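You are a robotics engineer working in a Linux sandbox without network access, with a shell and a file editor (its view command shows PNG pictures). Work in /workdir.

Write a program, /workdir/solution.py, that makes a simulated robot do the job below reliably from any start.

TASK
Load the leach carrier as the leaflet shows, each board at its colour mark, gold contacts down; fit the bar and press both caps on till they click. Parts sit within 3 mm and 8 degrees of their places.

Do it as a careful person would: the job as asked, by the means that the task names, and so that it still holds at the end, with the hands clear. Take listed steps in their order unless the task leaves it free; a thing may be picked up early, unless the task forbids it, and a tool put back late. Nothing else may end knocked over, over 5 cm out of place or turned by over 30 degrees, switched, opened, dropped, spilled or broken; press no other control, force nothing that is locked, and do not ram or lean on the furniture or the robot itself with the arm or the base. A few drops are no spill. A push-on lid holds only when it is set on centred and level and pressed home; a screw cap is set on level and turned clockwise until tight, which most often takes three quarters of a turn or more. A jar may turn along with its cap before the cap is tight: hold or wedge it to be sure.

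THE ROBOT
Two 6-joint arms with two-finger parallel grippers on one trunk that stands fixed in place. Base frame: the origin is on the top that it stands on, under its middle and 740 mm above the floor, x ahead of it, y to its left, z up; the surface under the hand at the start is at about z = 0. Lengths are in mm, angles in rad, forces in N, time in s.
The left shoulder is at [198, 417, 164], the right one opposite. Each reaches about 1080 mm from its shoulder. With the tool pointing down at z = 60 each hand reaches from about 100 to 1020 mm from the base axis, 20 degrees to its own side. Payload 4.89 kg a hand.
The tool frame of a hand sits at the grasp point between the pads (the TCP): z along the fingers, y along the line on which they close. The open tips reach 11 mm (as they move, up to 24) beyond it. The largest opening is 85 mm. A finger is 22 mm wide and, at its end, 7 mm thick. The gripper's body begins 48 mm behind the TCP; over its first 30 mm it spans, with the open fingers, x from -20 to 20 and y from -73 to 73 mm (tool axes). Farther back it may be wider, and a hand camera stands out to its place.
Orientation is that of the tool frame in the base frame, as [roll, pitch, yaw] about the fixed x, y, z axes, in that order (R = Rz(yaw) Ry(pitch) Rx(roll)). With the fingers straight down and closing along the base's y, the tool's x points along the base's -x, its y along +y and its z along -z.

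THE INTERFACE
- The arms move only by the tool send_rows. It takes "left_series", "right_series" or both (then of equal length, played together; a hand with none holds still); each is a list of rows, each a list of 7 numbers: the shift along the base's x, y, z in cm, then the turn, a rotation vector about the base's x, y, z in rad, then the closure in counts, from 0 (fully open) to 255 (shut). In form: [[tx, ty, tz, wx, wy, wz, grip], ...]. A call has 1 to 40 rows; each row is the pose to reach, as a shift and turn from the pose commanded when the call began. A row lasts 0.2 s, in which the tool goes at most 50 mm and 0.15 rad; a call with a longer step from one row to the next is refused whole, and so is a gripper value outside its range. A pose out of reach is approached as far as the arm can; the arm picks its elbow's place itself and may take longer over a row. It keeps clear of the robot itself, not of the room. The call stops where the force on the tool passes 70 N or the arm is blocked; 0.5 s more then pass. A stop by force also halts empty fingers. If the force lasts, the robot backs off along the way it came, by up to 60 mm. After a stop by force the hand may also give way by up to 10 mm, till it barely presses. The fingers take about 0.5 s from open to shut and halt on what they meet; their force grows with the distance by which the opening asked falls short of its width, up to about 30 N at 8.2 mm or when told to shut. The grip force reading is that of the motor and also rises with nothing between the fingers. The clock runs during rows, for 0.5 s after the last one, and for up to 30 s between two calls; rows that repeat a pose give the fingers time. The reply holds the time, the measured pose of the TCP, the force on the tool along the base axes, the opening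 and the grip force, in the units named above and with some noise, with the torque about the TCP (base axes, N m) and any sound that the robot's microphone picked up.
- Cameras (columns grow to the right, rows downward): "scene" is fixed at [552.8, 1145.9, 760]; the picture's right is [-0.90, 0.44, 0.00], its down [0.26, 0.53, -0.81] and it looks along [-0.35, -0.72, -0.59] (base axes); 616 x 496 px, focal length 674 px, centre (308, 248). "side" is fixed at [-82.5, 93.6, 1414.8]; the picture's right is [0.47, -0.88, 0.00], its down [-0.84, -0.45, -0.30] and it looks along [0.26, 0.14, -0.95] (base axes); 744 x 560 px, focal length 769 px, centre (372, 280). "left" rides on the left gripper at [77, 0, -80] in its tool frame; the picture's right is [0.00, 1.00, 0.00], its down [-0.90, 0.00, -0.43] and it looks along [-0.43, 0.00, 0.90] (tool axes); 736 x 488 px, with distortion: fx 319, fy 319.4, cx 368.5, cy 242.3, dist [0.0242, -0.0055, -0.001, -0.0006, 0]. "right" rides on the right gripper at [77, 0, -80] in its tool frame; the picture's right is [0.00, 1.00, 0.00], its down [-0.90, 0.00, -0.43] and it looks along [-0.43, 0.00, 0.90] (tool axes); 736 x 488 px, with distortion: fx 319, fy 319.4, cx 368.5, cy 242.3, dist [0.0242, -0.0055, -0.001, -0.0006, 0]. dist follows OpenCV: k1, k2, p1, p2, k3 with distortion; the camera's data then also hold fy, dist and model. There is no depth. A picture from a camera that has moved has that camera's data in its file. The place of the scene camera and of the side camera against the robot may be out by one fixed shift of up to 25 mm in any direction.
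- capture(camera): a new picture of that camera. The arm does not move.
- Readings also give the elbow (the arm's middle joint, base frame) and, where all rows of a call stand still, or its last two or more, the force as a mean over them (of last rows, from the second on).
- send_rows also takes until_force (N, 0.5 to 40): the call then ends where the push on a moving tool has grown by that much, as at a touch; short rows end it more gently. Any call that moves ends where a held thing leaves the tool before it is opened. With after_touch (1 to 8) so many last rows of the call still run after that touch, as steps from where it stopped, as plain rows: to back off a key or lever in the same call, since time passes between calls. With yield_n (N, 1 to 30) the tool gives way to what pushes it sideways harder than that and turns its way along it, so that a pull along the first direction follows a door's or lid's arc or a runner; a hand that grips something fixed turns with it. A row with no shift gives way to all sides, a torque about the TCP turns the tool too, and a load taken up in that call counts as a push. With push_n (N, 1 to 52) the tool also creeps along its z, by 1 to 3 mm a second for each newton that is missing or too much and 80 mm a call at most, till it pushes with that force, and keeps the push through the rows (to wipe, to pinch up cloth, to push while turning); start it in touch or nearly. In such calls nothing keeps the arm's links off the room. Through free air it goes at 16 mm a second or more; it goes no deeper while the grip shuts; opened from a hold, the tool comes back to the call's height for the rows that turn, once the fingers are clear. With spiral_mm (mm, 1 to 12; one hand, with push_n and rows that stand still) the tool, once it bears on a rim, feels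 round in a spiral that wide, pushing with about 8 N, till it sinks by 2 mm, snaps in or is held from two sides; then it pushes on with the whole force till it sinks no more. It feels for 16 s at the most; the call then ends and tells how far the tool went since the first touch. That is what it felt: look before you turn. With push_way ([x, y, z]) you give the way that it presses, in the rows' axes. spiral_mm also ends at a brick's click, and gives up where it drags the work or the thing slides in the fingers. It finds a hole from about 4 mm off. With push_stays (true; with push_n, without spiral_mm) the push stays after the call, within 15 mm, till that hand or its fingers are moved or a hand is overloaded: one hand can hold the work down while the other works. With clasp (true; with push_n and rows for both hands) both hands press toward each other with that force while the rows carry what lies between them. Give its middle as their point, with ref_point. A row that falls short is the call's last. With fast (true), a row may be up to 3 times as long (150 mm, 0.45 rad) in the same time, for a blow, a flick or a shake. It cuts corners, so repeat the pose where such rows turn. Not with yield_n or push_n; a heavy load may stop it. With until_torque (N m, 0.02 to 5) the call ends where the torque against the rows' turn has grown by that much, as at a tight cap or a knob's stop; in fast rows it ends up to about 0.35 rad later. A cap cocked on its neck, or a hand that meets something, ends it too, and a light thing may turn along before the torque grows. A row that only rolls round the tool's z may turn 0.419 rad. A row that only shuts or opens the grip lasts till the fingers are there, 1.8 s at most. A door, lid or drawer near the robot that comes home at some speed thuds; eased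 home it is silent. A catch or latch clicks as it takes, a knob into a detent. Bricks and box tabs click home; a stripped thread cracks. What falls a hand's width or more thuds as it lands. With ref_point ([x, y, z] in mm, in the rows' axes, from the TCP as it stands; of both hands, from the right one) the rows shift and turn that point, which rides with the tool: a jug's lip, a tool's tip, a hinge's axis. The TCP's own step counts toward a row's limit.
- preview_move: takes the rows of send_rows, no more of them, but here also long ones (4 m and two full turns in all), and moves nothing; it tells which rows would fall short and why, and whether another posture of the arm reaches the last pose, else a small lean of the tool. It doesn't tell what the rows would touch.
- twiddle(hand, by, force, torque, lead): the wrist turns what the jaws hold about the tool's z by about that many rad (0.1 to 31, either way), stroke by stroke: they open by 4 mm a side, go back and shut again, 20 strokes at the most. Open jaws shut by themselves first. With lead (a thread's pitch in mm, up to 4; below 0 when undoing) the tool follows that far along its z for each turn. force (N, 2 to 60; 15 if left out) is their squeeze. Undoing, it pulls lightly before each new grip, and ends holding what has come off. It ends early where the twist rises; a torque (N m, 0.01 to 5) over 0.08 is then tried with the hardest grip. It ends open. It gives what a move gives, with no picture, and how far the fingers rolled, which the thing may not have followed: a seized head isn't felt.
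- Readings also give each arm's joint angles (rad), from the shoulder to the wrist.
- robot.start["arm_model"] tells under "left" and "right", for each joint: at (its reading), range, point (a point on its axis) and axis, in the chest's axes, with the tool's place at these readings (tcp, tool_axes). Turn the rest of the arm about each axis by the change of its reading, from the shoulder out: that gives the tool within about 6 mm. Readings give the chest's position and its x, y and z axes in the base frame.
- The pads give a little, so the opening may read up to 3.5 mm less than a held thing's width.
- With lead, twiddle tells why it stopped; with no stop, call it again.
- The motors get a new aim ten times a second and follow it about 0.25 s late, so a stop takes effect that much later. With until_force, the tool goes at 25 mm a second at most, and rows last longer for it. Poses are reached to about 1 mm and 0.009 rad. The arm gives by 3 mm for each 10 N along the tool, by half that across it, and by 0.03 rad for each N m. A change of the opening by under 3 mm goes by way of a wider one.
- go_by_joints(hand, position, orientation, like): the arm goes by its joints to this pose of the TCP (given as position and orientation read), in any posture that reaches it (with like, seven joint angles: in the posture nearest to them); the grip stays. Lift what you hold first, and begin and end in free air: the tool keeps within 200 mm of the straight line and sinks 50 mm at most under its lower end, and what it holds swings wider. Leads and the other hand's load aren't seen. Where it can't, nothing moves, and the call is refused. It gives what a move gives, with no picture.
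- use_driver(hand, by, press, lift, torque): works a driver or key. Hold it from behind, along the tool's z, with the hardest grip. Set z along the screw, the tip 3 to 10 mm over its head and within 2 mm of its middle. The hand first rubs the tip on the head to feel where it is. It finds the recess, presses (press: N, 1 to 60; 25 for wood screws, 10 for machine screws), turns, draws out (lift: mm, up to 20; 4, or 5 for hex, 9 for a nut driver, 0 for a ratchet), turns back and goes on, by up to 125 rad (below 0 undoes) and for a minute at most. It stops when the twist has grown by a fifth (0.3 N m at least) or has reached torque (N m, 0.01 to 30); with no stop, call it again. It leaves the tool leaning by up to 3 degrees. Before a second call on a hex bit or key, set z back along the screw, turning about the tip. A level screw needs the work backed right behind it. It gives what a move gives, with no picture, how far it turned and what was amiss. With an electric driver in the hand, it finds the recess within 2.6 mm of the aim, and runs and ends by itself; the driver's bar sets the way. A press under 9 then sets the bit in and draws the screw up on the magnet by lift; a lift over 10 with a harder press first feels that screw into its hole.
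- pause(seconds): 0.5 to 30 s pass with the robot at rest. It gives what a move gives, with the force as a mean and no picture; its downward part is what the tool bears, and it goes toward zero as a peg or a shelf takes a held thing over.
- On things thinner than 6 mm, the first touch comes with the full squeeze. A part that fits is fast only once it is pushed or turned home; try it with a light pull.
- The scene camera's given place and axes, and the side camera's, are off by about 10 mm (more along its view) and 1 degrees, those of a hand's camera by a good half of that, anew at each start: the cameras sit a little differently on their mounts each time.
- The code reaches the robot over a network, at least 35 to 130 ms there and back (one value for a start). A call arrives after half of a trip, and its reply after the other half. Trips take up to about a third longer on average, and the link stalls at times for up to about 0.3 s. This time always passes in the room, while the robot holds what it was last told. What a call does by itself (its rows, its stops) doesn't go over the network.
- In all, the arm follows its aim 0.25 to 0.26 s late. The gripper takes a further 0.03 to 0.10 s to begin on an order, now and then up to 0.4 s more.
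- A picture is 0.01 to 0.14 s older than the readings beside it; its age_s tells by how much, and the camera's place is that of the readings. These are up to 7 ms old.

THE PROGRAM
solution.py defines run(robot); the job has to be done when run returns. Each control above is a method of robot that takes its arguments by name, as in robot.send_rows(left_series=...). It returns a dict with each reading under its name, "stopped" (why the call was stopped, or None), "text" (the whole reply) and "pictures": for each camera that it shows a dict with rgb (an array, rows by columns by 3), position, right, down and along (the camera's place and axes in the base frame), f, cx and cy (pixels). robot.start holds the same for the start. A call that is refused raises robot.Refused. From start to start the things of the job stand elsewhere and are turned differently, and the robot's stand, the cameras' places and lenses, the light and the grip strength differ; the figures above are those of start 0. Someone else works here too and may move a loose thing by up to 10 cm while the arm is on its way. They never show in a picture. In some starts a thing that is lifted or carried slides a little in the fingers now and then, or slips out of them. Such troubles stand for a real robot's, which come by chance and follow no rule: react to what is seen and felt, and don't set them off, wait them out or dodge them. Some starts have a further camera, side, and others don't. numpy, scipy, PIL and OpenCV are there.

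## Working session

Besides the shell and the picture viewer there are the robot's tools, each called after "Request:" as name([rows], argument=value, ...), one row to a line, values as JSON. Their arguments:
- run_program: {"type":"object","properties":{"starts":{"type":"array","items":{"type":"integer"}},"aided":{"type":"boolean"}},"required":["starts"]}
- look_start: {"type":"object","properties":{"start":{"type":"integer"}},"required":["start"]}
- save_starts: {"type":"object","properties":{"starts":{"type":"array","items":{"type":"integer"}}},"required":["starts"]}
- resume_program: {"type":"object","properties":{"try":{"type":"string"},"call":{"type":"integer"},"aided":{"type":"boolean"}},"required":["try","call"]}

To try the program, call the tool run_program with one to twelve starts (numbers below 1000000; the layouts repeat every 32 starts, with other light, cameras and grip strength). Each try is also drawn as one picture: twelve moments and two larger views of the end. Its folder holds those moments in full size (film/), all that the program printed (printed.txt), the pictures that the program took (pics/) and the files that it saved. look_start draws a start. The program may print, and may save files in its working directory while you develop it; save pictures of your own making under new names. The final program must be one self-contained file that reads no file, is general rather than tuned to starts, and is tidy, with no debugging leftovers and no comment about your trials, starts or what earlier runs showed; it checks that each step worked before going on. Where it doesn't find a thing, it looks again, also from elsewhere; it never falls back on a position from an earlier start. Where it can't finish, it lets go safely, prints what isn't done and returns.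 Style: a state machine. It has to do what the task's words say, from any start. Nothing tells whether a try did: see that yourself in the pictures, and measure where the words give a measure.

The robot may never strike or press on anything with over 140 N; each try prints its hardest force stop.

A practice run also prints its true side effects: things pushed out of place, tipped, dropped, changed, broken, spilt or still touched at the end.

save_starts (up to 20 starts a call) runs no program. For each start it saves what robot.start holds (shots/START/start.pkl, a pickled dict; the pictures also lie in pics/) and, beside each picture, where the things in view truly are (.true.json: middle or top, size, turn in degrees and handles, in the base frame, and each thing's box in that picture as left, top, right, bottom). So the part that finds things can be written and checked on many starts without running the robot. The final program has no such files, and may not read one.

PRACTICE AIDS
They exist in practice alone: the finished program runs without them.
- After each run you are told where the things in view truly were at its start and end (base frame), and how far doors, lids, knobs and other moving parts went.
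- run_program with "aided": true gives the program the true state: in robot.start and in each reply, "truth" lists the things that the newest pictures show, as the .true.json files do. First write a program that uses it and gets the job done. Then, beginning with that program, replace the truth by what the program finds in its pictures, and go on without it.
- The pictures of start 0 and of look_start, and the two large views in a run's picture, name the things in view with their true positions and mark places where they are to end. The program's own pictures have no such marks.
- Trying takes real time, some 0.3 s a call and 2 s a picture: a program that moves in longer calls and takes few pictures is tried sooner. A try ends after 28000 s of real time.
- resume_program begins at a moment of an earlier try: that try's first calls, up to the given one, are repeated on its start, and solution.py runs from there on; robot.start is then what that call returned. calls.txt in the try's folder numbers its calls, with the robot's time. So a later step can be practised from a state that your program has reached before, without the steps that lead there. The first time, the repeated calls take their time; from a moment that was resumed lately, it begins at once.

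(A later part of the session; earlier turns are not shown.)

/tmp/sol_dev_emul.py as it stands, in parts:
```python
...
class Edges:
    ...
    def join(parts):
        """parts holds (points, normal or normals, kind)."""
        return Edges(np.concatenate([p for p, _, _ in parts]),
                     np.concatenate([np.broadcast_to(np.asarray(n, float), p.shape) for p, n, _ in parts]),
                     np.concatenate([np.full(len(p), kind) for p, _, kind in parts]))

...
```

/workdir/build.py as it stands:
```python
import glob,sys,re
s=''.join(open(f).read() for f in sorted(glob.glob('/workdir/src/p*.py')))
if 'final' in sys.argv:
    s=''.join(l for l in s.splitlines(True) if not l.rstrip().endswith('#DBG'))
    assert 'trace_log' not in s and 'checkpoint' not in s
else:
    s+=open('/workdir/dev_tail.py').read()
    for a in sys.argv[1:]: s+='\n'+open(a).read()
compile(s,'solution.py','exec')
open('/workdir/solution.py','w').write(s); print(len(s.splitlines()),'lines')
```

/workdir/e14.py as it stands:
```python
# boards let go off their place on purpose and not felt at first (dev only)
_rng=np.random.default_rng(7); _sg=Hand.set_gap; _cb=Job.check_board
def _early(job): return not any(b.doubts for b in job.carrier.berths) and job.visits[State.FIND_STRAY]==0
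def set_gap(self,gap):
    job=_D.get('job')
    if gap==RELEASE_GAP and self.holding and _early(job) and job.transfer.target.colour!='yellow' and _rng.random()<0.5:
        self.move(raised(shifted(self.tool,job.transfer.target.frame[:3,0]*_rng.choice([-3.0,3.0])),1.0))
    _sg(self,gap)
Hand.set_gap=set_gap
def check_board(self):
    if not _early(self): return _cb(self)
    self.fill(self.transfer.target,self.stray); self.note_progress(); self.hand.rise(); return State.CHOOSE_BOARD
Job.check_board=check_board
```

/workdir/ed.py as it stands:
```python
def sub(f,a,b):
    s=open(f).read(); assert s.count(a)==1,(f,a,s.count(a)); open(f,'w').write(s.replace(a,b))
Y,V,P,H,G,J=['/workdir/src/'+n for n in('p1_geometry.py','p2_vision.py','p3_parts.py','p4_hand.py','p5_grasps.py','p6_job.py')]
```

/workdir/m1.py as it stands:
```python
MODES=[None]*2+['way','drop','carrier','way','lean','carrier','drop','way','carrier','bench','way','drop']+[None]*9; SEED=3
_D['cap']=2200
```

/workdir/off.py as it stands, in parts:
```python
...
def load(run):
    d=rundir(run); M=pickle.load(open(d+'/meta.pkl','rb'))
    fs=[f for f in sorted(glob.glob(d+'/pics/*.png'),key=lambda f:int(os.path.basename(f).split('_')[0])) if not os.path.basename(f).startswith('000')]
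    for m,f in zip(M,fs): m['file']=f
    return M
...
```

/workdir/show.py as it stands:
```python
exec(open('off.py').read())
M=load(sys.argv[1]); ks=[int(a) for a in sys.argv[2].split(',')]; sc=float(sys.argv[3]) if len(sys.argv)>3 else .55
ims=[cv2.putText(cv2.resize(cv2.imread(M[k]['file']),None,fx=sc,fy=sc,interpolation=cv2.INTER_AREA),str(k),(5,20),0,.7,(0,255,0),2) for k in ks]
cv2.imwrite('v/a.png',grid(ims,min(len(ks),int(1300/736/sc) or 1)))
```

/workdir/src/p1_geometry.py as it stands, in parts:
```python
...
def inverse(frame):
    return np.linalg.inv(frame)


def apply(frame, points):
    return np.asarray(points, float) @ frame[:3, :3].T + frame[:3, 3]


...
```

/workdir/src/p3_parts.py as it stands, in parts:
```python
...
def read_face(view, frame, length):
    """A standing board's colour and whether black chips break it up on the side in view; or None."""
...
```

```bash
cd /workdir; grep -h "RACK\|chips" runs/051_start7/log.txt | cut -c1-260; grep -h DOUBT runs/051_start*/log.txt | cut -c1-150; grep -n "^def read_rack" -A48 src/p3_parts.py
```

```text
   55.6 == READ_RACKS after call 32
   82.9 RACK [ 362.7 -145.9    0. ] -70.0 [('b', 1, True), ('b', 1, True), ('g', 1, True), ('y', 1, True), ('r', 1, True), ('b', -1, True), ('b', -1, True)]
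   96.2 RACK [363.5 406.5   0. ] -86.0 [('r', 1, True), ('g', 1, True), ('b', 1, True), ('b', 1, True), ('r', 1, True), ('y', 1, True), ('g', 1, True)]
  552.4 DOUBTFUL [(-20.0, -35.9), (60.0, 0.0), (80.0, 0.0), (100.0, 0.0)]
  596.5 DOUBTFUL [(60.0, 0.0), (80.0, 0.0), (100.0, 0.0)]
  639.9 DOUBTFUL [(80.0, 0.0), (100.0, 0.0)]
  678.7 DOUBTFUL [(100.0, 0.0)]
  717.6 DOUBTFUL [(100.0, 0.0)]
  736.7 DOUBTFUL []
  616.5 DOUBTFUL [(20.0, -35.9), (60.0, 0.0), (80.0, 0.0)]
  670.6 DOUBTFUL [(60.0, 0.0), (80.0, 0.0)]
  714.5 DOUBTFUL [(80.0, 0.0)]
  760.2 DOUBTFUL []
  520.5 DOUBTFUL [(-20.0, -35.9), (0.0, -35.9), (60.0, 0.0), (80.0, 0.0), (100.0, 0.0)]
  561.4 DOUBTFUL [(0.0, -35.9), (60.0, 0.0), (80.0, 0.0), (100.0, 0.0)]
  619.7 DOUBTFUL [(60.0, 0.0), (80.0, 0.0), (100.0, 0.0)]
  658.4 DOUBTFUL [(80.0, 0.0), (100.0, 0.0)]
  699.1 DOUBTFUL [(100.0, 0.0)]
  756.1 DOUBTFUL []
195:def read_rack(view, rack):
196-    """The berths of a full rack that is seen from one end, or None if some board is not plain to see."""
197-    eye = apply(inverse(rack.frame), view.eye)
198-    berths = []
199-    for slot in rack.berths:
200-        face = read_face(view, slot.frame, slot.length)
201-        if face is None:
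202-            return None
203-        colour, chips_in_view = face
204-        for berth in berths_of(rack, slot.x, colour):
205-            berth.chips, berth.filled = (1 if (eye[0] > slot.x) == chips_in_view else -1), True
206-            berths.append(berth)
207-    return berths
208-
209-
210-def held_board_shift(view, frame, length):
211-    """How far a held board is from the frame along its length, read at the end under the camera
212-    against a plain ground; or None."""
213-    eye = apply(inverse(frame), view.eye)
214-    side = np.sign(eye[0])
215-    z = -BOARD_HEIGHT if abs(eye[0]) > length / 2 else 0.0
216-    xs, ys = length / 2 + np.arange(-24.0, 24.0, 0.1), np.arange(-5.0, 5.1, 0.2)
217-    points = apply(frame, lattice(side * xs, ys, [z])).reshape(len(xs), len(ys), 3)
218-    seen = view.shows(points, 3.0).all(1)
219-    if seen.sum() < 100:
220-        return None
221-    xs, rgb = xs[seen], view.sample(points[seen]) + 12
222-    changes = [rgb[:, 18:-18] / flank - 1 for flank in (rgb[:, :-36], rgb[:, 36:])]
223-    left, right = (np.dstack([2 * np.diff(change, axis=2), change[..., 2]]) for change in changes)
224-    ridge = np.linalg.norm(np.where(left * right > 0, np.minimum(np.abs(left), np.abs(right)), 0), axis=2)
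225-    profile = np.convolve(ridge.max(1), np.ones(5) / 5, "same")
226-    ends = [k for k in range(25, len(xs) - 40) if profile[k] > 0.16 and profile[k + 1:k + 40].max() <= 0.16
227-            and np.median(profile[k - 25:k]) > 0.2]
228-    if not ends:
229-        return None
230-    half = 0.5 * np.median(profile[ends[0] - 20:ends[0] - 5])
231-    last = ends[0] - 20 + np.flatnonzero(profile[ends[0] - 20:ends[0] + 8] > half)[-1]
232-    trace_log("profile", " ".join("%2d" % (100 * p) for p in profile[max(last - 48, 0):last + 40:4]))  #DBG
233-    return side * (xs[last] - length / 2)
234-
235-
236-# ---------------------------------------------------------------------------------------------
237-# A board that has fallen
238-
239-SEARCH_RADIUS = 110.0
240-
241-
242-class Silhouette:
243-    """How much each place of a view looks like a stray board, redrawn on one level: above 0 for its
```

```bash
cd /workdir; grep -n "^def read_face" -A32 src/p3_parts.py; for f in runs/0[345]*/log.txt; do grep -H " RACK " $f; done | python3 -c "
import sys,re
n=0
for l in sys.stdin:
    c=re.findall(r\"'(\w)', (-?1),\",l); n+=1
    if len({x[1] for x in c})>1: print(l[5:19],l.split()[1],''.join(a.upper() if b=='1' else a for a,b in c))
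print(n)"; python3 - <<'E'
exec(open('off.py').read())
M=load('51:7'); print([(m['k'],m['by'][1:3]) for m in M[:16]])
E
```

```text
177:def read_face(view, frame, length):
178-    """A standing board's colour and whether black chips break it up on the side in view; or None."""
179-    xs, zs = np.arange(-length / 2 + 3, length / 2 - 3), np.arange(-16.0, -4.0)
180-    points = apply(frame, lattice(xs, [0.0], zs)).reshape(len(xs), len(zs), 3)
181-    points = points[view.shows(points).all(1)]
182-    if len(points) < 0.4 * len(xs):
183-        return None
184-    rgb = view.sample(points)
185-    values = tints(rgb)
186-    colour = max(values, key=lambda c: values[c].mean())
187-    along = (chroma(rgb) / (rgb.max(2) + 8))[:, 2:9].mean(1)
188-    evenness = np.percentile(along, 25) / max(np.percentile(along, 90), 1e-3)
189-    trace_log("face", {c[0]: round(float(v.mean()), 1) for c, v in values.items()}, round(evenness, 2))  #DBG
190-    if values[colour].mean() < 0.6 * sum(v.mean() for v in values.values()) + 0.3:
191-        return None
192-    return colour, evenness < 0.68
193-
194-
195-def read_rack(view, rack):
196-    """The berths of a full rack that is seen from one end, or None if some board is not plain to see."""
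197-    eye = apply(inverse(rack.frame), view.eye)
198-    berths = []
199-    for slot in rack.berths:
200-        face = read_face(view, slot.frame, slot.length)
201-        if face is None:
202-            return None
203-        colour, chips_in_view = face
204-        for berth in berths_of(rack, slot.x, colour):
205-            berth.chips, berth.filled = (1 if (eye[0] > slot.x) == chips_in_view else -1), True
206-            berths.append(berth)
207-    return berths
208-
209-
030_start35/lo 98.5 RGBBRyg
030_start36/lo 95.8 gYrbbgr
030_start37/lo 87.3 bbrYgbb
030_start37/lo 99.1 GYrbbgr
030_start40/lo 89.2 bbrYgbb
030_start40/lo 100.7 gYrbbgr
030_start41/lo 100.0 GYrbbgr
030_start42/lo 96.0 GYrbbgr
030_start45/lo 95.0 gYrbbgr
030_start46/lo 98.5 RGBBRyG
030_start47/lo 96.8 gYrbbgr
033_start17/lo 79.5 bbrYgbb
033_start17/lo 90.8 RGBBRyG
033_start19/lo 81.8 bbrYgbb
033_start20/lo 94.6 RGBBRyG
033_start22/lo 81.1 bbrYgbb
033_start23/lo 81.8 bbrYgbb
033_start23/lo 93.4 gYrbbgr
033_start64/lo 112.0 RGBBryg
033_start68/lo 90.9 gYrbbgr
033_start77/lo 92.3 gYrbbgr
035_start17/lo 81.6 bbrYgbb
035_start23/lo 85.4 bbrYgbb
035_start23/lo 97.3 gYrbbgr
036_start13/lo 94.0 GYrbbgr
036_start14/lo 100.2 RGBBRyG
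036_start15/lo 97.1 gYrbbgr
036_start24/lo 84.9 bbrYgbb
036_start25/lo 99.1 gYrbbgr
036_start27/lo 95.2 gYrbbgr
036_start28/lo 94.2 gYrbbgr
036_start29/lo 96.0 gYrbbgr
036_start30/lo 88.3 bbrYgbb
036_start31/lo 81.3 bbrYgbb
036_start31/lo 92.9 gYrbbgr
036_start55/lo 80.4 bbrYgbb
036_start55/lo 92.0 gYrbbgr
042_start100/l 99.3 gYrbbgr
042_start101/l 87.3 bbrYgbb
042_start101/l 98.8 gYrbbgr
042_start109/l 96.4 gYrbbgr
042_start51/lo 148.0 bbrYgbb
042_start63/lo 80.5 bbrYgbb
042_start63/lo 91.8 gYrbbgr
042_start67/lo 93.9 RGBBRyG
042_start73/lo 99.8 gYrbbgr
042_start74/lo 96.4 gYrbbgr
042_start96/lo 113.8 RGBBRyG
043_start12/lo 82.4 bbrYgbb
043_start12/lo 93.9 gYrbbgr
043_start27/lo 92.8 gYrbbgr
043_start30/lo 85.1 bbrYgbb
043_start7/log 76.8 BBGYRbb
044_start27/lo 93.1 gYrbbgr
044_start30/lo 85.4 bbrYgbb
044_start5/log 80.4 bbrYgbb
044_start5/log 92.2 gYrbbgr
044_start7/log 77.6 BBGYRbb
046_start126/l 86.1 bbrYgbb
046_start133/l 82.0 bbrYgbb
046_start133/l 94.2 gYrbbgr
046_start153/l 98.6 gYrbbgr
047_start126/l 86.0 bbrYgbb
047_start153/l 99.2 gYrbbgr
047_start165/l 83.1 bbrYgbb
047_start165/l 95.2 gYrbbgr
047_start190/l 86.6 bbrYgbb
049_start200/l 87.3 bbrYgbb
049_start200/l 100.2 gYrbbgr
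049_start201/l 100.0 gYrbbgr
049_start202/l 97.3 gYrbbgr
049_start204/l 87.8 bbrYgbb
049_start204/l 101.2 gYrbbgr
049_start205/l 102.3 gYrbbgr
049_start206/l 100.0 RGBBRyG
049_start207/l 102.5 gYrbbgr
049_start208/l 93.4 BBGyRBB
049_start209/l 83.8 bbrYgbb
049_start211/l 82.5 bbrYgbb
050_start201/l 101.5 gYrbbgr
050_start207/l 102.9 gYrbbgr
050_start208/l 124.1 BBGyRBB
051_start208/l 146.5 BBGyRBB
051_start7/log 82.9 BBGYRbb
188
[(0, ['views', 'overviews']), (1, ['views', 'calibrate']), (2, ['views', 'calibrate']), (3, ['views', 'calibrate']), (4, ['views', 'calibrate']), (5, ['views', 'calibrate']), (6, ['views', 'calibrate']), (7, ['views', 'calibrate']), (8, ['views', 'calibrate']), (9, ['views', 'overviews']), (10, ['views', '<genexpr>']), (11, ['views', 'add_rack']), (12, ['views', '<genexpr>']), (13, ['views', 'add_rack']), (14, ['pick_board', 'run']), (15, ['insert_board', 'run'])]
```

```bash
cd /workdir; cat > /tmp/ev.py <<'E'
import glob,re,numpy as np
A={True:[],False:[]}
for f in sorted(glob.glob('/workdir/runs/0[345]*/log.txt')):
    L=open(f).read().splitlines()
    for i,l in enumerate(L):
        if ' RACK ' in l:
            c=re.findall(r"'(\w)', (-?1),",l); slots=[]
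            for x in c:
                if not(slots and x[0]=='b' and slots[-1][0]=='b' and not slots[-1][2]): slots.append([x[0],x[1],False])
                else: slots[-1][2]=True
            ev=[float(m.split()[-1]) for m in L[i-len(slots):i] if ' face ' in m]
            if len(ev)!=len(slots): continue
            e=[(s[0],v) for s,v in zip(slots,ev) if s[0]!='y']; chips=np.median([v for _,v in e])<0.68
            A[chips]+=[v for _,v in e]
            if any((v<0.68)!=chips or abs(v-.68)<.04 for _,v in e): print(f[14:27],l.split()[0],e)
for k in A: print(k,len(A[k]),np.percentile(A[k],[0,1,5,25,50,75,95,99,100]))
E
python3 /tmp/ev.py; python3 show.py 51:7 11,13 0.88
```

```text
030_start35/l 98.5 [('r', 0.45), ('g', 0.36), ('b', 0.25), ('r', 0.53), ('g', 0.69)]
030_start37/l 99.1 [('g', 0.68), ('r', 0.51), ('b', 0.34), ('g', 0.3), ('r', 0.43)]
030_start39/l 82.7 [('b', 0.86), ('g', 0.89), ('r', 0.89), ('b', 0.67)]
030_start41/l 100.0 [('g', 0.67), ('r', 0.58), ('b', 0.24), ('g', 0.39), ('r', 0.41)]
030_start42/l 96.0 [('g', 0.66), ('r', 0.56), ('b', 0.22), ('g', 0.38), ('r', 0.43)]
033_start64/l 112.0 [('r', 0.44), ('g', 0.38), ('b', 0.21), ('r', 0.68), ('g', 0.66)]
033_start68/l 79.2 [('b', 0.84), ('g', 0.9), ('r', 0.97), ('b', 0.72)]
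036_start26/l 80.9 [('b', 0.85), ('g', 0.9), ('r', 0.96), ('b', 0.7)]
042_start100/ 87.5 [('b', 0.81), ('g', 0.91), ('r', 0.95), ('b', 0.69)]
042_start96/l 113.8 [('r', 0.45), ('g', 0.38), ('b', 0.21), ('r', 0.67), ('g', 0.65)]
043_start7/lo 76.8 [('b', 0.83), ('g', 0.92), ('r', 0.88), ('b', 0.61)]
044_start7/lo 77.6 [('b', 0.85), ('g', 0.92), ('r', 0.89), ('b', 0.61)]
049_start207/ 88.3 [('b', 0.88), ('g', 0.91), ('r', 0.92), ('b', 0.72)]
050_start207/ 88.6 [('b', 0.91), ('g', 0.9), ('r', 0.91), ('b', 0.68)]
051_start7/lo 82.9 [('b', 0.87), ('g', 0.91), ('r', 0.87), ('b', 0.59)]
True 374 [0.16 0.19 0.21 0.32 0.38 0.46 0.56 0.67 0.69]
False 471 [0.59  0.687 0.77  0.84  0.89  0.92  0.95  0.97  0.97 ]
```

View /workdir/v/a.png

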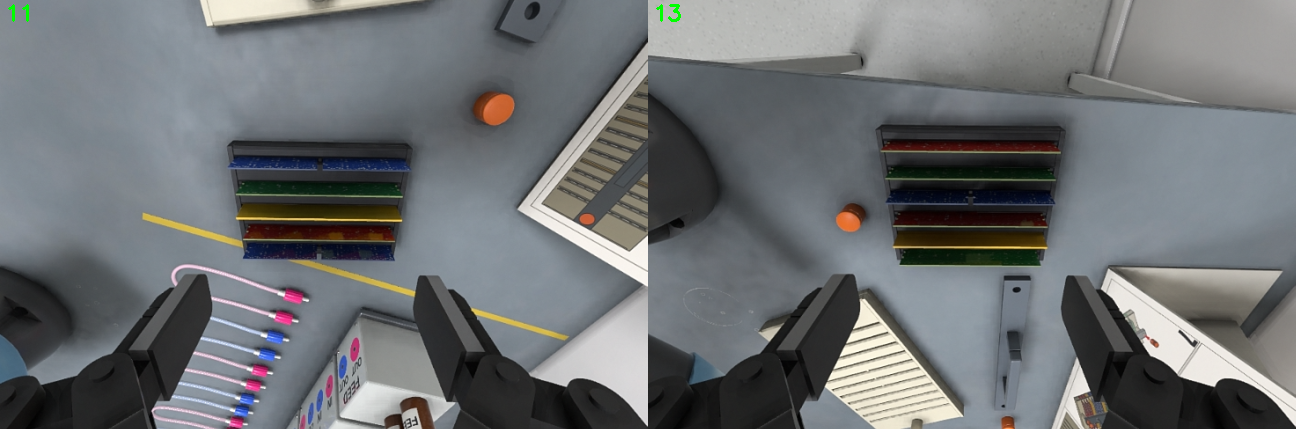

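```bash
cd /workdir; cat > /tmp/e.py <<'E'
from ed import *
sub(P,'''    """A standing board's colour and whether black chips break it up on the side in view; or None."""''',
'''    """A standing board's colour and how evenly that covers the side in view, which chips break up; or None."""''')
sub(P,"    return colour, evenness < 0.68\n","    return colour, evenness\n")
sub(P,'''    eye = apply(inverse(rack.frame), view.eye)
    berths = []
    for slot in rack.berths:
        face = read_face(view, slot.frame, slot.length)
        if face is None:
            return None
        colour, chips_in_view = face
        for berth''','''    eye, berths = apply(inverse(rack.frame), view.eye), []
    faces = [read_face(view, slot.frame, slot.length) for slot in rack.berths]
    if None in faces:
        return None
    usual = np.median([evenness for colour, evenness in faces if colour != "yellow"] or 1.0)
    for slot, (colour, evenness) in zip(rack.berths, faces):
        # Glare can blur the difference; such a board is taken to face like the others.
        chips_in_view = (usual if 0.48 < evenness < 0.82 else evenness) < 0.68
        for berth''')
E
python3 /tmp/e.py; grep -n "read_face" src/*.py; python3 build.py e6.py m1.py
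```

```text
src/p3_parts.py:177:def read_face(view, frame, length):
src/p3_parts.py:198:    faces = [read_face(view, slot.frame, slot.length) for slot in rack.berths]
2742 lines
```

Request:
run_program(starts=[126,165,139,7,21,9], aided=true)

```text
start 126: the program ran to its end; ended at 2782 s after 1672 calls; force stops 0; side effects: none; picture: runs/052_start126/film.png
truly, at the start (base frame, mm): leach carrier middle [218.0, 181.0, 29.0], turned 24.0 degrees; green desktop board middle [319.0, 432.0, 23.0], turned 8.0 degrees; green desktop board middle [331.0, 345.0, 23.0], turned 8.0 degrees; green desktop board middle [320.0, -48.0, 23.0], turned -7.0 degrees; yellow divider middle [328.0, 367.0, 23.0], turned 8.0 degrees; blue laptop board middle [286.0, 405.0, 23.0], turned 8.0 degrees; blue laptop board middle [357.0, 415.0, 23.0], turned 8.0 degrees; blue laptop board middle [287.0, -22.0, 23.0], turned -7.0 degrees; blue laptop board middle [359.0, -30.0, 23.0], turned -7.0 degrees; blue laptop board middle [277.0, -110.0, 23.0], turned -7.0 degrees; blue laptop board middle [349.0, -118.0, 23.0], turned -7.0 degrees; yellow divider middle [318.0, -70.0, 23.0], turned -7.0 degrees; red desktop board middle [316.0, 454.0, 23.0], turned 8.0 degrees; red desktop board middle [325.0, 389.0, 23.0], turned 8.0 degrees; red desktop board middle [315.0, -92.0, 23.0], turned -7.0 degrees; grey clamp bar middle [442.0, 117.0, 24.0], turned -85.0 degrees
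truly, at the end (base frame, mm): leach carrier middle [215.0, 178.0, 29.0], turned 24.0 degrees; green desktop board middle [143.0, 147.0, 23.0], turned 114.0 degrees; green desktop board middle [160.0, 154.0, 23.0], turned 114.0 degrees; green desktop board middle [124.0, 138.0, 23.0], turned 114.0 degrees; yellow divider middle [251.0, 195.0, 23.0], turned 114.0 degrees; blue laptop board middle [366.0, -466.0, 1.0], turned 13.0 degrees; blue laptop board middle [218.0, 220.0, 23.0], turned 114.0 degrees; blue laptop board middle [287.0, -23.0, 23.0], turned -6.0 degrees; blue laptop board middle [358.0, -31.0, 23.0], turned -6.0 degrees; blue laptop board middle [277.0, -111.0, 23.0], turned -6.0 degrees; blue laptop board middle [349.0, -119.0, 23.0], turned -6.0 degrees; yellow divider middle [178.0, 161.0, 23.0], turned -66.0 degrees; red desktop board middle [314.0, 455.0, 23.0], turned 8.0 degrees; red desktop board middle [323.0, 389.0, 23.0], turned 8.0 degrees; red desktop board middle [315.0, -93.0, 23.0], turned -6.0 degrees; grey clamp bar middle [442.0, 117.0, 24.0], turned -85.0 degrees
PICK_BOARD: a part slipped out of the fingers
LIFT_STRAY: no hand reaches a part
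LIFT_STRAY: no hand reaches a part
LIFT_STRAY: no hand reaches a part
LIFT_STRAY: no hand reaches a part
LIFT_STRAY: the fingers met something beside a fallen board
LIFT_STRAY: no hand reaches a part
LIFT_STRAY: the fingers met something beside a fallen board
PICK_BOARD: a part slipped out of the fingers
LIFT_STRAY: the fingers met something beside a fallen board
LIFT_STRAY: the fingers met something beside a fallen board
LIFT_STRAY: the fingers met something beside a fallen board
LIFT_STRAY: the fingers met something beside a fallen board
LIFT_STRAY: the fingers met something beside a fallen board
PICK_BOARD: a part slipped out of the fingers
PICK_BOARD: a part slipped out of the fingers
PICK_BOARD: a part slipped out of the fingers
FIND_STRAY: the right arm fell short
A blue board is nowhere to be seen.
A blue board is nowhere to be seen.
A blue board is nowhere to be seen.
A blue board is nowhere to be seen.
Not done: 5 blue board(s), 3 red board(s), the bar, 2 cap(s)
calls 1672 pics 394 real 1975

start 165: the program ran to its end; ended at 2196 s after 1210 calls; force stops 0; side effects: none; picture: runs/052_start165/film.png
truly, at the start (base frame, mm): leach carrier middle [193.0, 133.0, 29.0], turned -176.0 degrees; green desktop board middle [389.0, 363.0, 23.0], turned -25.0 degrees; green desktop board middle [352.0, 284.0, 23.0], turned -25.0 degrees; green desktop board middle [355.0, -33.0, 23.0], turned -5.0 degrees; yellow divider middle [361.0, 304.0, 23.0], turned -25.0 degrees; blue laptop board middle [347.0, 359.0, 23.0], turned -25.0 degrees; blue laptop board middle [412.0, 328.0, 23.0], turned -25.0 degrees; blue laptop board middle [321.0, -8.0, 23.0], turned -5.0 degrees; blue laptop board middle [393.0, -14.0, 23.0], turned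 -5.0 degrees; blue laptop board middle [314.0, -96.0, 23.0], turned -5.0 degrees; blue laptop board middle [386.0, -102.0, 23.0], turned -5.0 degrees; yellow divider middle [353.0, -55.0, 23.0], turned -5.0 degrees; red desktop board middle [398.0, 383.0, 23.0], turned -25.0 degrees; red desktop board middle [370.0, 323.0, 23.0], turned -25.0 degrees; red desktop board middle [352.0, -77.0, 23.0], turned -5.0 degrees; grey clamp bar middle [492.0, 59.0, 24.0], turned 82.0 degrees
truly, at the end (base frame, mm): leach carrier middle [282.0, 114.0, 29.0], turned -178.0 degrees; green desktop board middle [382.0, 118.0, 23.0], turned -88.0 degrees; green desktop board middle [342.0, 116.0, 23.0], turned -88.0 degrees; green desktop board middle [362.0, 116.0, 23.0], turned -88.0 degrees; yellow divider middle [322.0, 116.0, 23.0], turned 92.0 degrees; blue laptop board middle [347.0, 358.0, 23.0], turned -25.0 degrees; blue laptop board middle [412.0, 327.0, 23.0], turned -25.0 degrees; blue laptop board middle [322.0, -30.0, 23.0], turned -10.0 degrees; blue laptop board middle [392.0, -42.0, 23.0], turned -9.0 degrees; blue laptop board middle [308.0, -117.0, 23.0], turned -9.0 degrees; blue laptop board middle [379.0, -128.0, 23.0], turned -9.0 degrees; yellow divider middle [242.0, 113.0, 23.0], turned 92.0 degrees; red desktop board middle [398.0, 382.0, 23.0], turned -25.0 degrees; red desktop board middle [370.0, 322.0, 23.0], turned -25.0 degrees; red desktop board middle [347.0, -101.0, 23.0], turned -9.0 degrees; grey clamp bar middle [492.0, 59.0, 24.0], turned 82.0 degrees
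PICK_BOARD: a part slipped out of the fingers
PICK_BOARD: a part slipped out of the fingers
INSERT_BOARD: a part slipped out of the fingers
PICK_BOARD: a part slipped out of the fingers
Not done: 2 green board(s), 6 blue board(s), 3 red board(s), the bar, 2 cap(s)
calls 1210 pics 337 real 1717

start 139: the program ran to its end; ended at 1881 s after 1085 calls; force stops 0; side effects: none; picture: runs/052_start139/film.png
truly, at the start (base frame, mm): leach carrier middle [227.0, 126.0, 29.0], turned -166.0 degrees; green desktop board middle [324.0, 374.0, 23.0], turned 2.0 degrees; green desktop board middle [327.0, 286.0, 23.0], turned 2.0 degrees; green desktop board middle [241.0, -100.0, 23.0], turned -24.0 degrees; yellow divider middle [326.0, 308.0, 23.0], turned 2.0 degrees; blue laptop board middle [288.0, 351.0, 23.0], turned 2.0 degrees; blue laptop board middle [360.0, 353.0, 23.0], turned 2.0 degrees; blue laptop board middle [217.0, -66.0, 23.0], turned -24.0 degrees; blue laptop board middle [283.0, -94.0, 23.0], turned -24.0 degrees; blue laptop board middle [182.0, -146.0, 23.0], turned -24.0 degrees; blue laptop board middle [248.0, -175.0, 23.0], turned -24.0 degrees; yellow divider middle [232.0, -120.0, 23.0], turned -24.0 degrees; red desktop board middle [323.0, 396.0, 23.0], turned 2.0 degrees; red desktop board middle [325.0, 330.0, 23.0], turned 2.0 degrees; red desktop board middle [224.0, -140.0, 23.0], turned -24.0 degrees; grey clamp bar middle [460.0, 96.0, 24.0], turned -89.0 degrees
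truly, at the end (base frame, mm): leach carrier middle [209.0, 118.0, 29.0], turned -166.0 degrees; green desktop board middle [267.0, 134.0, 23.0], turned -76.0 degrees; green desktop board middle [307.0, 143.0, 23.0], turned -76.0 degrees; green desktop board middle [286.0, 138.0, 23.0], turned -76.0 degrees; yellow divider middle [170.0, 109.0, 23.0], turned -76.0 degrees; blue laptop board middle [288.0, 370.0, 23.0], turned -2.0 degrees; blue laptop board middle [360.0, 367.0, 23.0], turned -2.0 degrees; blue laptop board middle [217.0, -65.0, 23.0], turned -24.0 degrees; blue laptop board middle [283.0, -94.0, 23.0], turned -24.0 degrees; blue laptop board middle [182.0, -146.0, 23.0], turned -24.0 degrees; blue laptop board middle [248.0, -175.0, 23.0], turned -24.0 degrees; yellow divider middle [246.0, 128.0, 23.0], turned -76.0 degrees; red desktop board middle [326.0, 412.0, 23.0], turned -2.0 degrees; red desktop board middle [323.0, 346.0, 23.0], turned -2.0 degrees; red desktop board middle [224.0, -140.0, 23.0], turned -24.0 degrees; grey clamp bar middle [460.0, 96.0, 24.0], turned -89.0 degrees
PICK_BOARD: a part slipped out of the fingers
PICK_BOARD: a part slipped out of the fingers
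PICK_BOARD: a part slipped out of the fingers
PINCH_STRAY: the fingers met something on their way to a part
PINCH_STRAY: the fingers met something on their way to a part
PINCH_STRAY: the fingers met something on their way to a part
Not done: 2 green board(s), 6 blue board(s), 3 red board(s), the bar, 2 cap(s)
calls 1085 pics 299 real 1423

start 7: the program ran to its end; ended at 1529 s after 933 calls; force stops 0; side effects: none; picture: runs/052_start7/film.png
truly, at the start (base frame, mm): leach carrier middle [252.0, 116.0, 29.0], turned -64.0 degrees; green desktop board middle [363.0, 439.0, 23.0], turned 4.0 degrees; green desktop board middle [369.0, 352.0, 23.0], turned 4.0 degrees; green desktop board middle [357.0, -125.0, 23.0], turned 20.0 degrees; yellow divider middle [368.0, 373.0, 23.0], turned 4.0 degrees; blue laptop board middle [329.0, 415.0, 23.0], turned 4.0 degrees; blue laptop board middle [401.0, 420.0, 23.0], turned 4.0 degrees; blue laptop board middle [315.0, -116.0, 23.0], turned 20.0 degrees; blue laptop board middle [383.0, -92.0, 23.0], turned 20.0 degrees; blue laptop board middle [345.0, -199.0, 23.0], turned 20.0 degrees; blue laptop board middle [413.0, -175.0, 23.0], turned 20.0 degrees; yellow divider middle [364.0, -146.0, 23.0], turned 20.0 degrees; red desktop board middle [362.0, 461.0, 23.0], turned 4.0 degrees; red desktop board middle [366.0, 395.0, 23.0], turned 4.0 degrees; red desktop board middle [372.0, -166.0, 23.0], turned 20.0 degrees; grey clamp bar middle [437.0, 166.0, 24.0], turned -86.0 degrees
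truly, at the end (base frame, mm): leach carrier middle [253.0, 120.0, 29.0], turned -64.0 degrees; green desktop board middle [227.0, 173.0, 23.0], turned 26.0 degrees; green desktop board middle [218.0, 192.0, 23.0], turned 26.0 degrees; green desktop board middle [208.0, 209.0, 23.0], turned 26.0 degrees; yellow divider middle [236.0, 156.0, 23.0], turned 26.0 degrees; blue laptop board middle [329.0, -472.0, 6.0], turned 76.0 degrees; blue laptop board middle [294.0, 117.0, 23.0], turned 26.0 degrees; blue laptop board middle [315.0, -116.0, 23.0], turned 20.0 degrees; blue laptop board middle [383.0, -92.0, 23.0], turned 20.0 degrees; blue laptop board middle [345.0, -199.0, 23.0], turned 20.0 degrees; blue laptop board middle [413.0, -175.0, 23.0], turned 20.0 degrees; yellow divider middle [271.0, 83.0, 23.0], turned 26.0 degrees; red desktop board middle [363.0, 460.0, 23.0], turned 3.0 degrees; red desktop board middle [366.0, 394.0, 23.0], turned 3.0 degrees; red desktop board middle [371.0, -166.0, 23.0], turned 20.0 degrees; grey clamp bar middle [437.0, 166.0, 24.0], turned -86.0 degrees
PICK_BOARD: a part slipped out of the fingers
PICK_BOARD: a part slipped out of the fingers
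LIFT_STRAY: the fingers met something beside a fallen board
LIFT_STRAY: the fingers met something beside a fallen board
PICK_BOARD: a part slipped out of the fingers
PICK_BOARD: a part slipped out of the fingers
PICK_BOARD: a part slipped out of the fingers
A blue board is nowhere to be seen.
A blue board is nowhere to be seen.
A blue board is nowhere to be seen.
A blue board is nowhere to be seen.
Not done: 5 blue board(s), 3 red board(s), the bar, 2 cap(s)
calls 933 pics 197 real 994

start 21: the program ran to its end; ended at 1197 s after 802 calls; force stops 0; side effects: none; picture: runs/052_start21/film.png
truly, at the start (base frame, mm): leach carrier middle [291.0, 137.0, 29.0], turned -88.0 degrees; green desktop board middle [351.0, 438.0, 23.0], turned 0.0 degrees; green desktop board middle [351.0, 350.0, 23.0], turned 0.0 degrees; green desktop board middle [275.0, -128.0, 23.0], turned 20.0 degrees; yellow divider middle [351.0, 372.0, 23.0], turned 0.0 degrees; blue laptop board middle [315.0, 416.0, 23.0], turned 0.0 degrees; blue laptop board middle [387.0, 416.0, 23.0], turned 0.0 degrees; blue laptop board middle [234.0, -119.0, 23.0], turned 20.0 degrees; blue laptop board middle [302.0, -95.0, 23.0], turned 20.0 degrees; blue laptop board middle [264.0, -202.0, 23.0], turned 20.0 degrees; blue laptop board middle [332.0, -178.0, 23.0], turned 20.0 degrees; yellow divider middle [283.0, -149.0, 23.0], turned 20.0 degrees; red desktop board middle [351.0, 460.0, 23.0], turned 0.0 degrees; red desktop board middle [351.0, 394.0, 23.0], turned 0.0 degrees; red desktop board middle [290.0, -169.0, 23.0], turned 20.0 degrees; grey clamp bar middle [449.0, 169.0, 24.0], turned 76.0 degrees
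truly, at the end (base frame, mm): 
CALIBRATE: the left camera could not be calibrated
PICK_BOARD: a part slipped out of the fingers
PICK_BOARD: a part slipped out of the fingers
PINCH_STRAY: the fingers met something on their way to a part
PICK_BOARD: a part slipped out of the fingers
PICK_BOARD: a part slipped out of the fingers
The carrier is loaded and closed.
calls 802 pics 127 real 783

start 9: the program ran to its end; ended at 1841 s after 1158 calls; force stops 0; side effects: none; picture: runs/052_start9/film.png
truly, at the start (base frame, mm): leach carrier middle [276.0, 138.0, 29.0], turned 22.0 degrees; green desktop board middle [305.0, 445.0, 23.0], turned -2.0 degrees; green desktop board middle [302.0, 357.0, 23.0], turned -2.0 degrees; green desktop board middle [267.0, -45.0, 23.0], turned 1.0 degrees; yellow divider middle [303.0, 379.0, 23.0], turned -2.0 degrees; blue laptop board middle [268.0, 424.0, 23.0], turned -2.0 degrees; blue laptop board middle [340.0, 422.0, 23.0], turned -2.0 degrees; blue laptop board middle [230.0, -23.0, 23.0], turned 1.0 degrees; blue laptop board middle [302.0, -22.0, 23.0], turned 1.0 degrees; blue laptop board middle [232.0, -111.0, 23.0], turned 1.0 degrees; blue laptop board middle [304.0, -110.0, 23.0], turned 1.0 degrees; yellow divider middle [267.0, -67.0, 23.0], turned 1.0 degrees; red desktop board middle [306.0, 467.0, 23.0], turned -2.0 degrees; red desktop board middle [304.0, 401.0, 23.0], turned -2.0 degrees; red desktop board middle [267.0, -89.0, 23.0], turned 1.0 degrees; grey clamp bar middle [493.0, 100.0, 24.0], turned -95.0 degrees
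truly, at the end (base frame, mm): leach carrier middle [277.0, 137.0, 29.0], turned 22.0 degrees; green desktop board middle [222.0, 115.0, 23.0], turned 112.0 degrees; green desktop board middle [184.0, 100.0, 23.0], turned 112.0 degrees; green desktop board middle [203.0, 106.0, 23.0], turned 112.0 degrees; yellow divider middle [240.0, 122.0, 23.0], turned -68.0 degrees; blue laptop board middle [291.0, 103.0, 23.0], turned 112.0 degrees; blue laptop board middle [271.0, 96.0, 23.0], turned -68.0 degrees; blue laptop board middle [244.0, 163.0, 23.0], turned 112.0 degrees; blue laptop board middle [310.0, 111.0, 23.0], turned 112.0 degrees; blue laptop board middle [231.0, -110.0, 23.0], turned 1.0 degrees; blue laptop board middle [264.0, 118.0, 31.0], turned 112.0 degrees; yellow divider middle [315.0, 154.0, 23.0], turned 112.0 degrees; red desktop board middle [301.0, 472.0, 23.0], turned -1.0 degrees; red desktop board middle [301.0, 406.0, 23.0], turned -1.0 degrees; red desktop board middle [267.0, -88.0, 23.0], turned 1.0 degrees; grey clamp bar middle [493.0, 100.0, 24.0], turned -95.0 degrees
PICK_BOARD: a part slipped out of the fingers
PICK_BOARD: a part slipped out of the fingers
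PICK_BOARD: a part slipped out of the fingers
PICK_BOARD: a part slipped out of the fingers
PASS_STRAY: the fingers missed a part
INSPECT_STRAY: a part slipped out of the fingers
PICK_BOARD: a part slipped out of the fingers
PICK_BOARD: a part slipped out of the fingers
PICK_BOARD: a part slipped out of the fingers
PICK_BOARD: a part slipped out of the fingers
RIGHT_STRAY: the fingers missed a part
RIGHT_STRAY: the fingers missed a part
A blue board is nowhere to be seen.
A blue board is nowhere to be seen.
A blue board is nowhere to be seen.
A blue board is nowhere to be seen.
Not done: 2 blue board(s), 3 red board(s), the bar, 2 cap(s)
calls 1158 pics 249 real 1255
```

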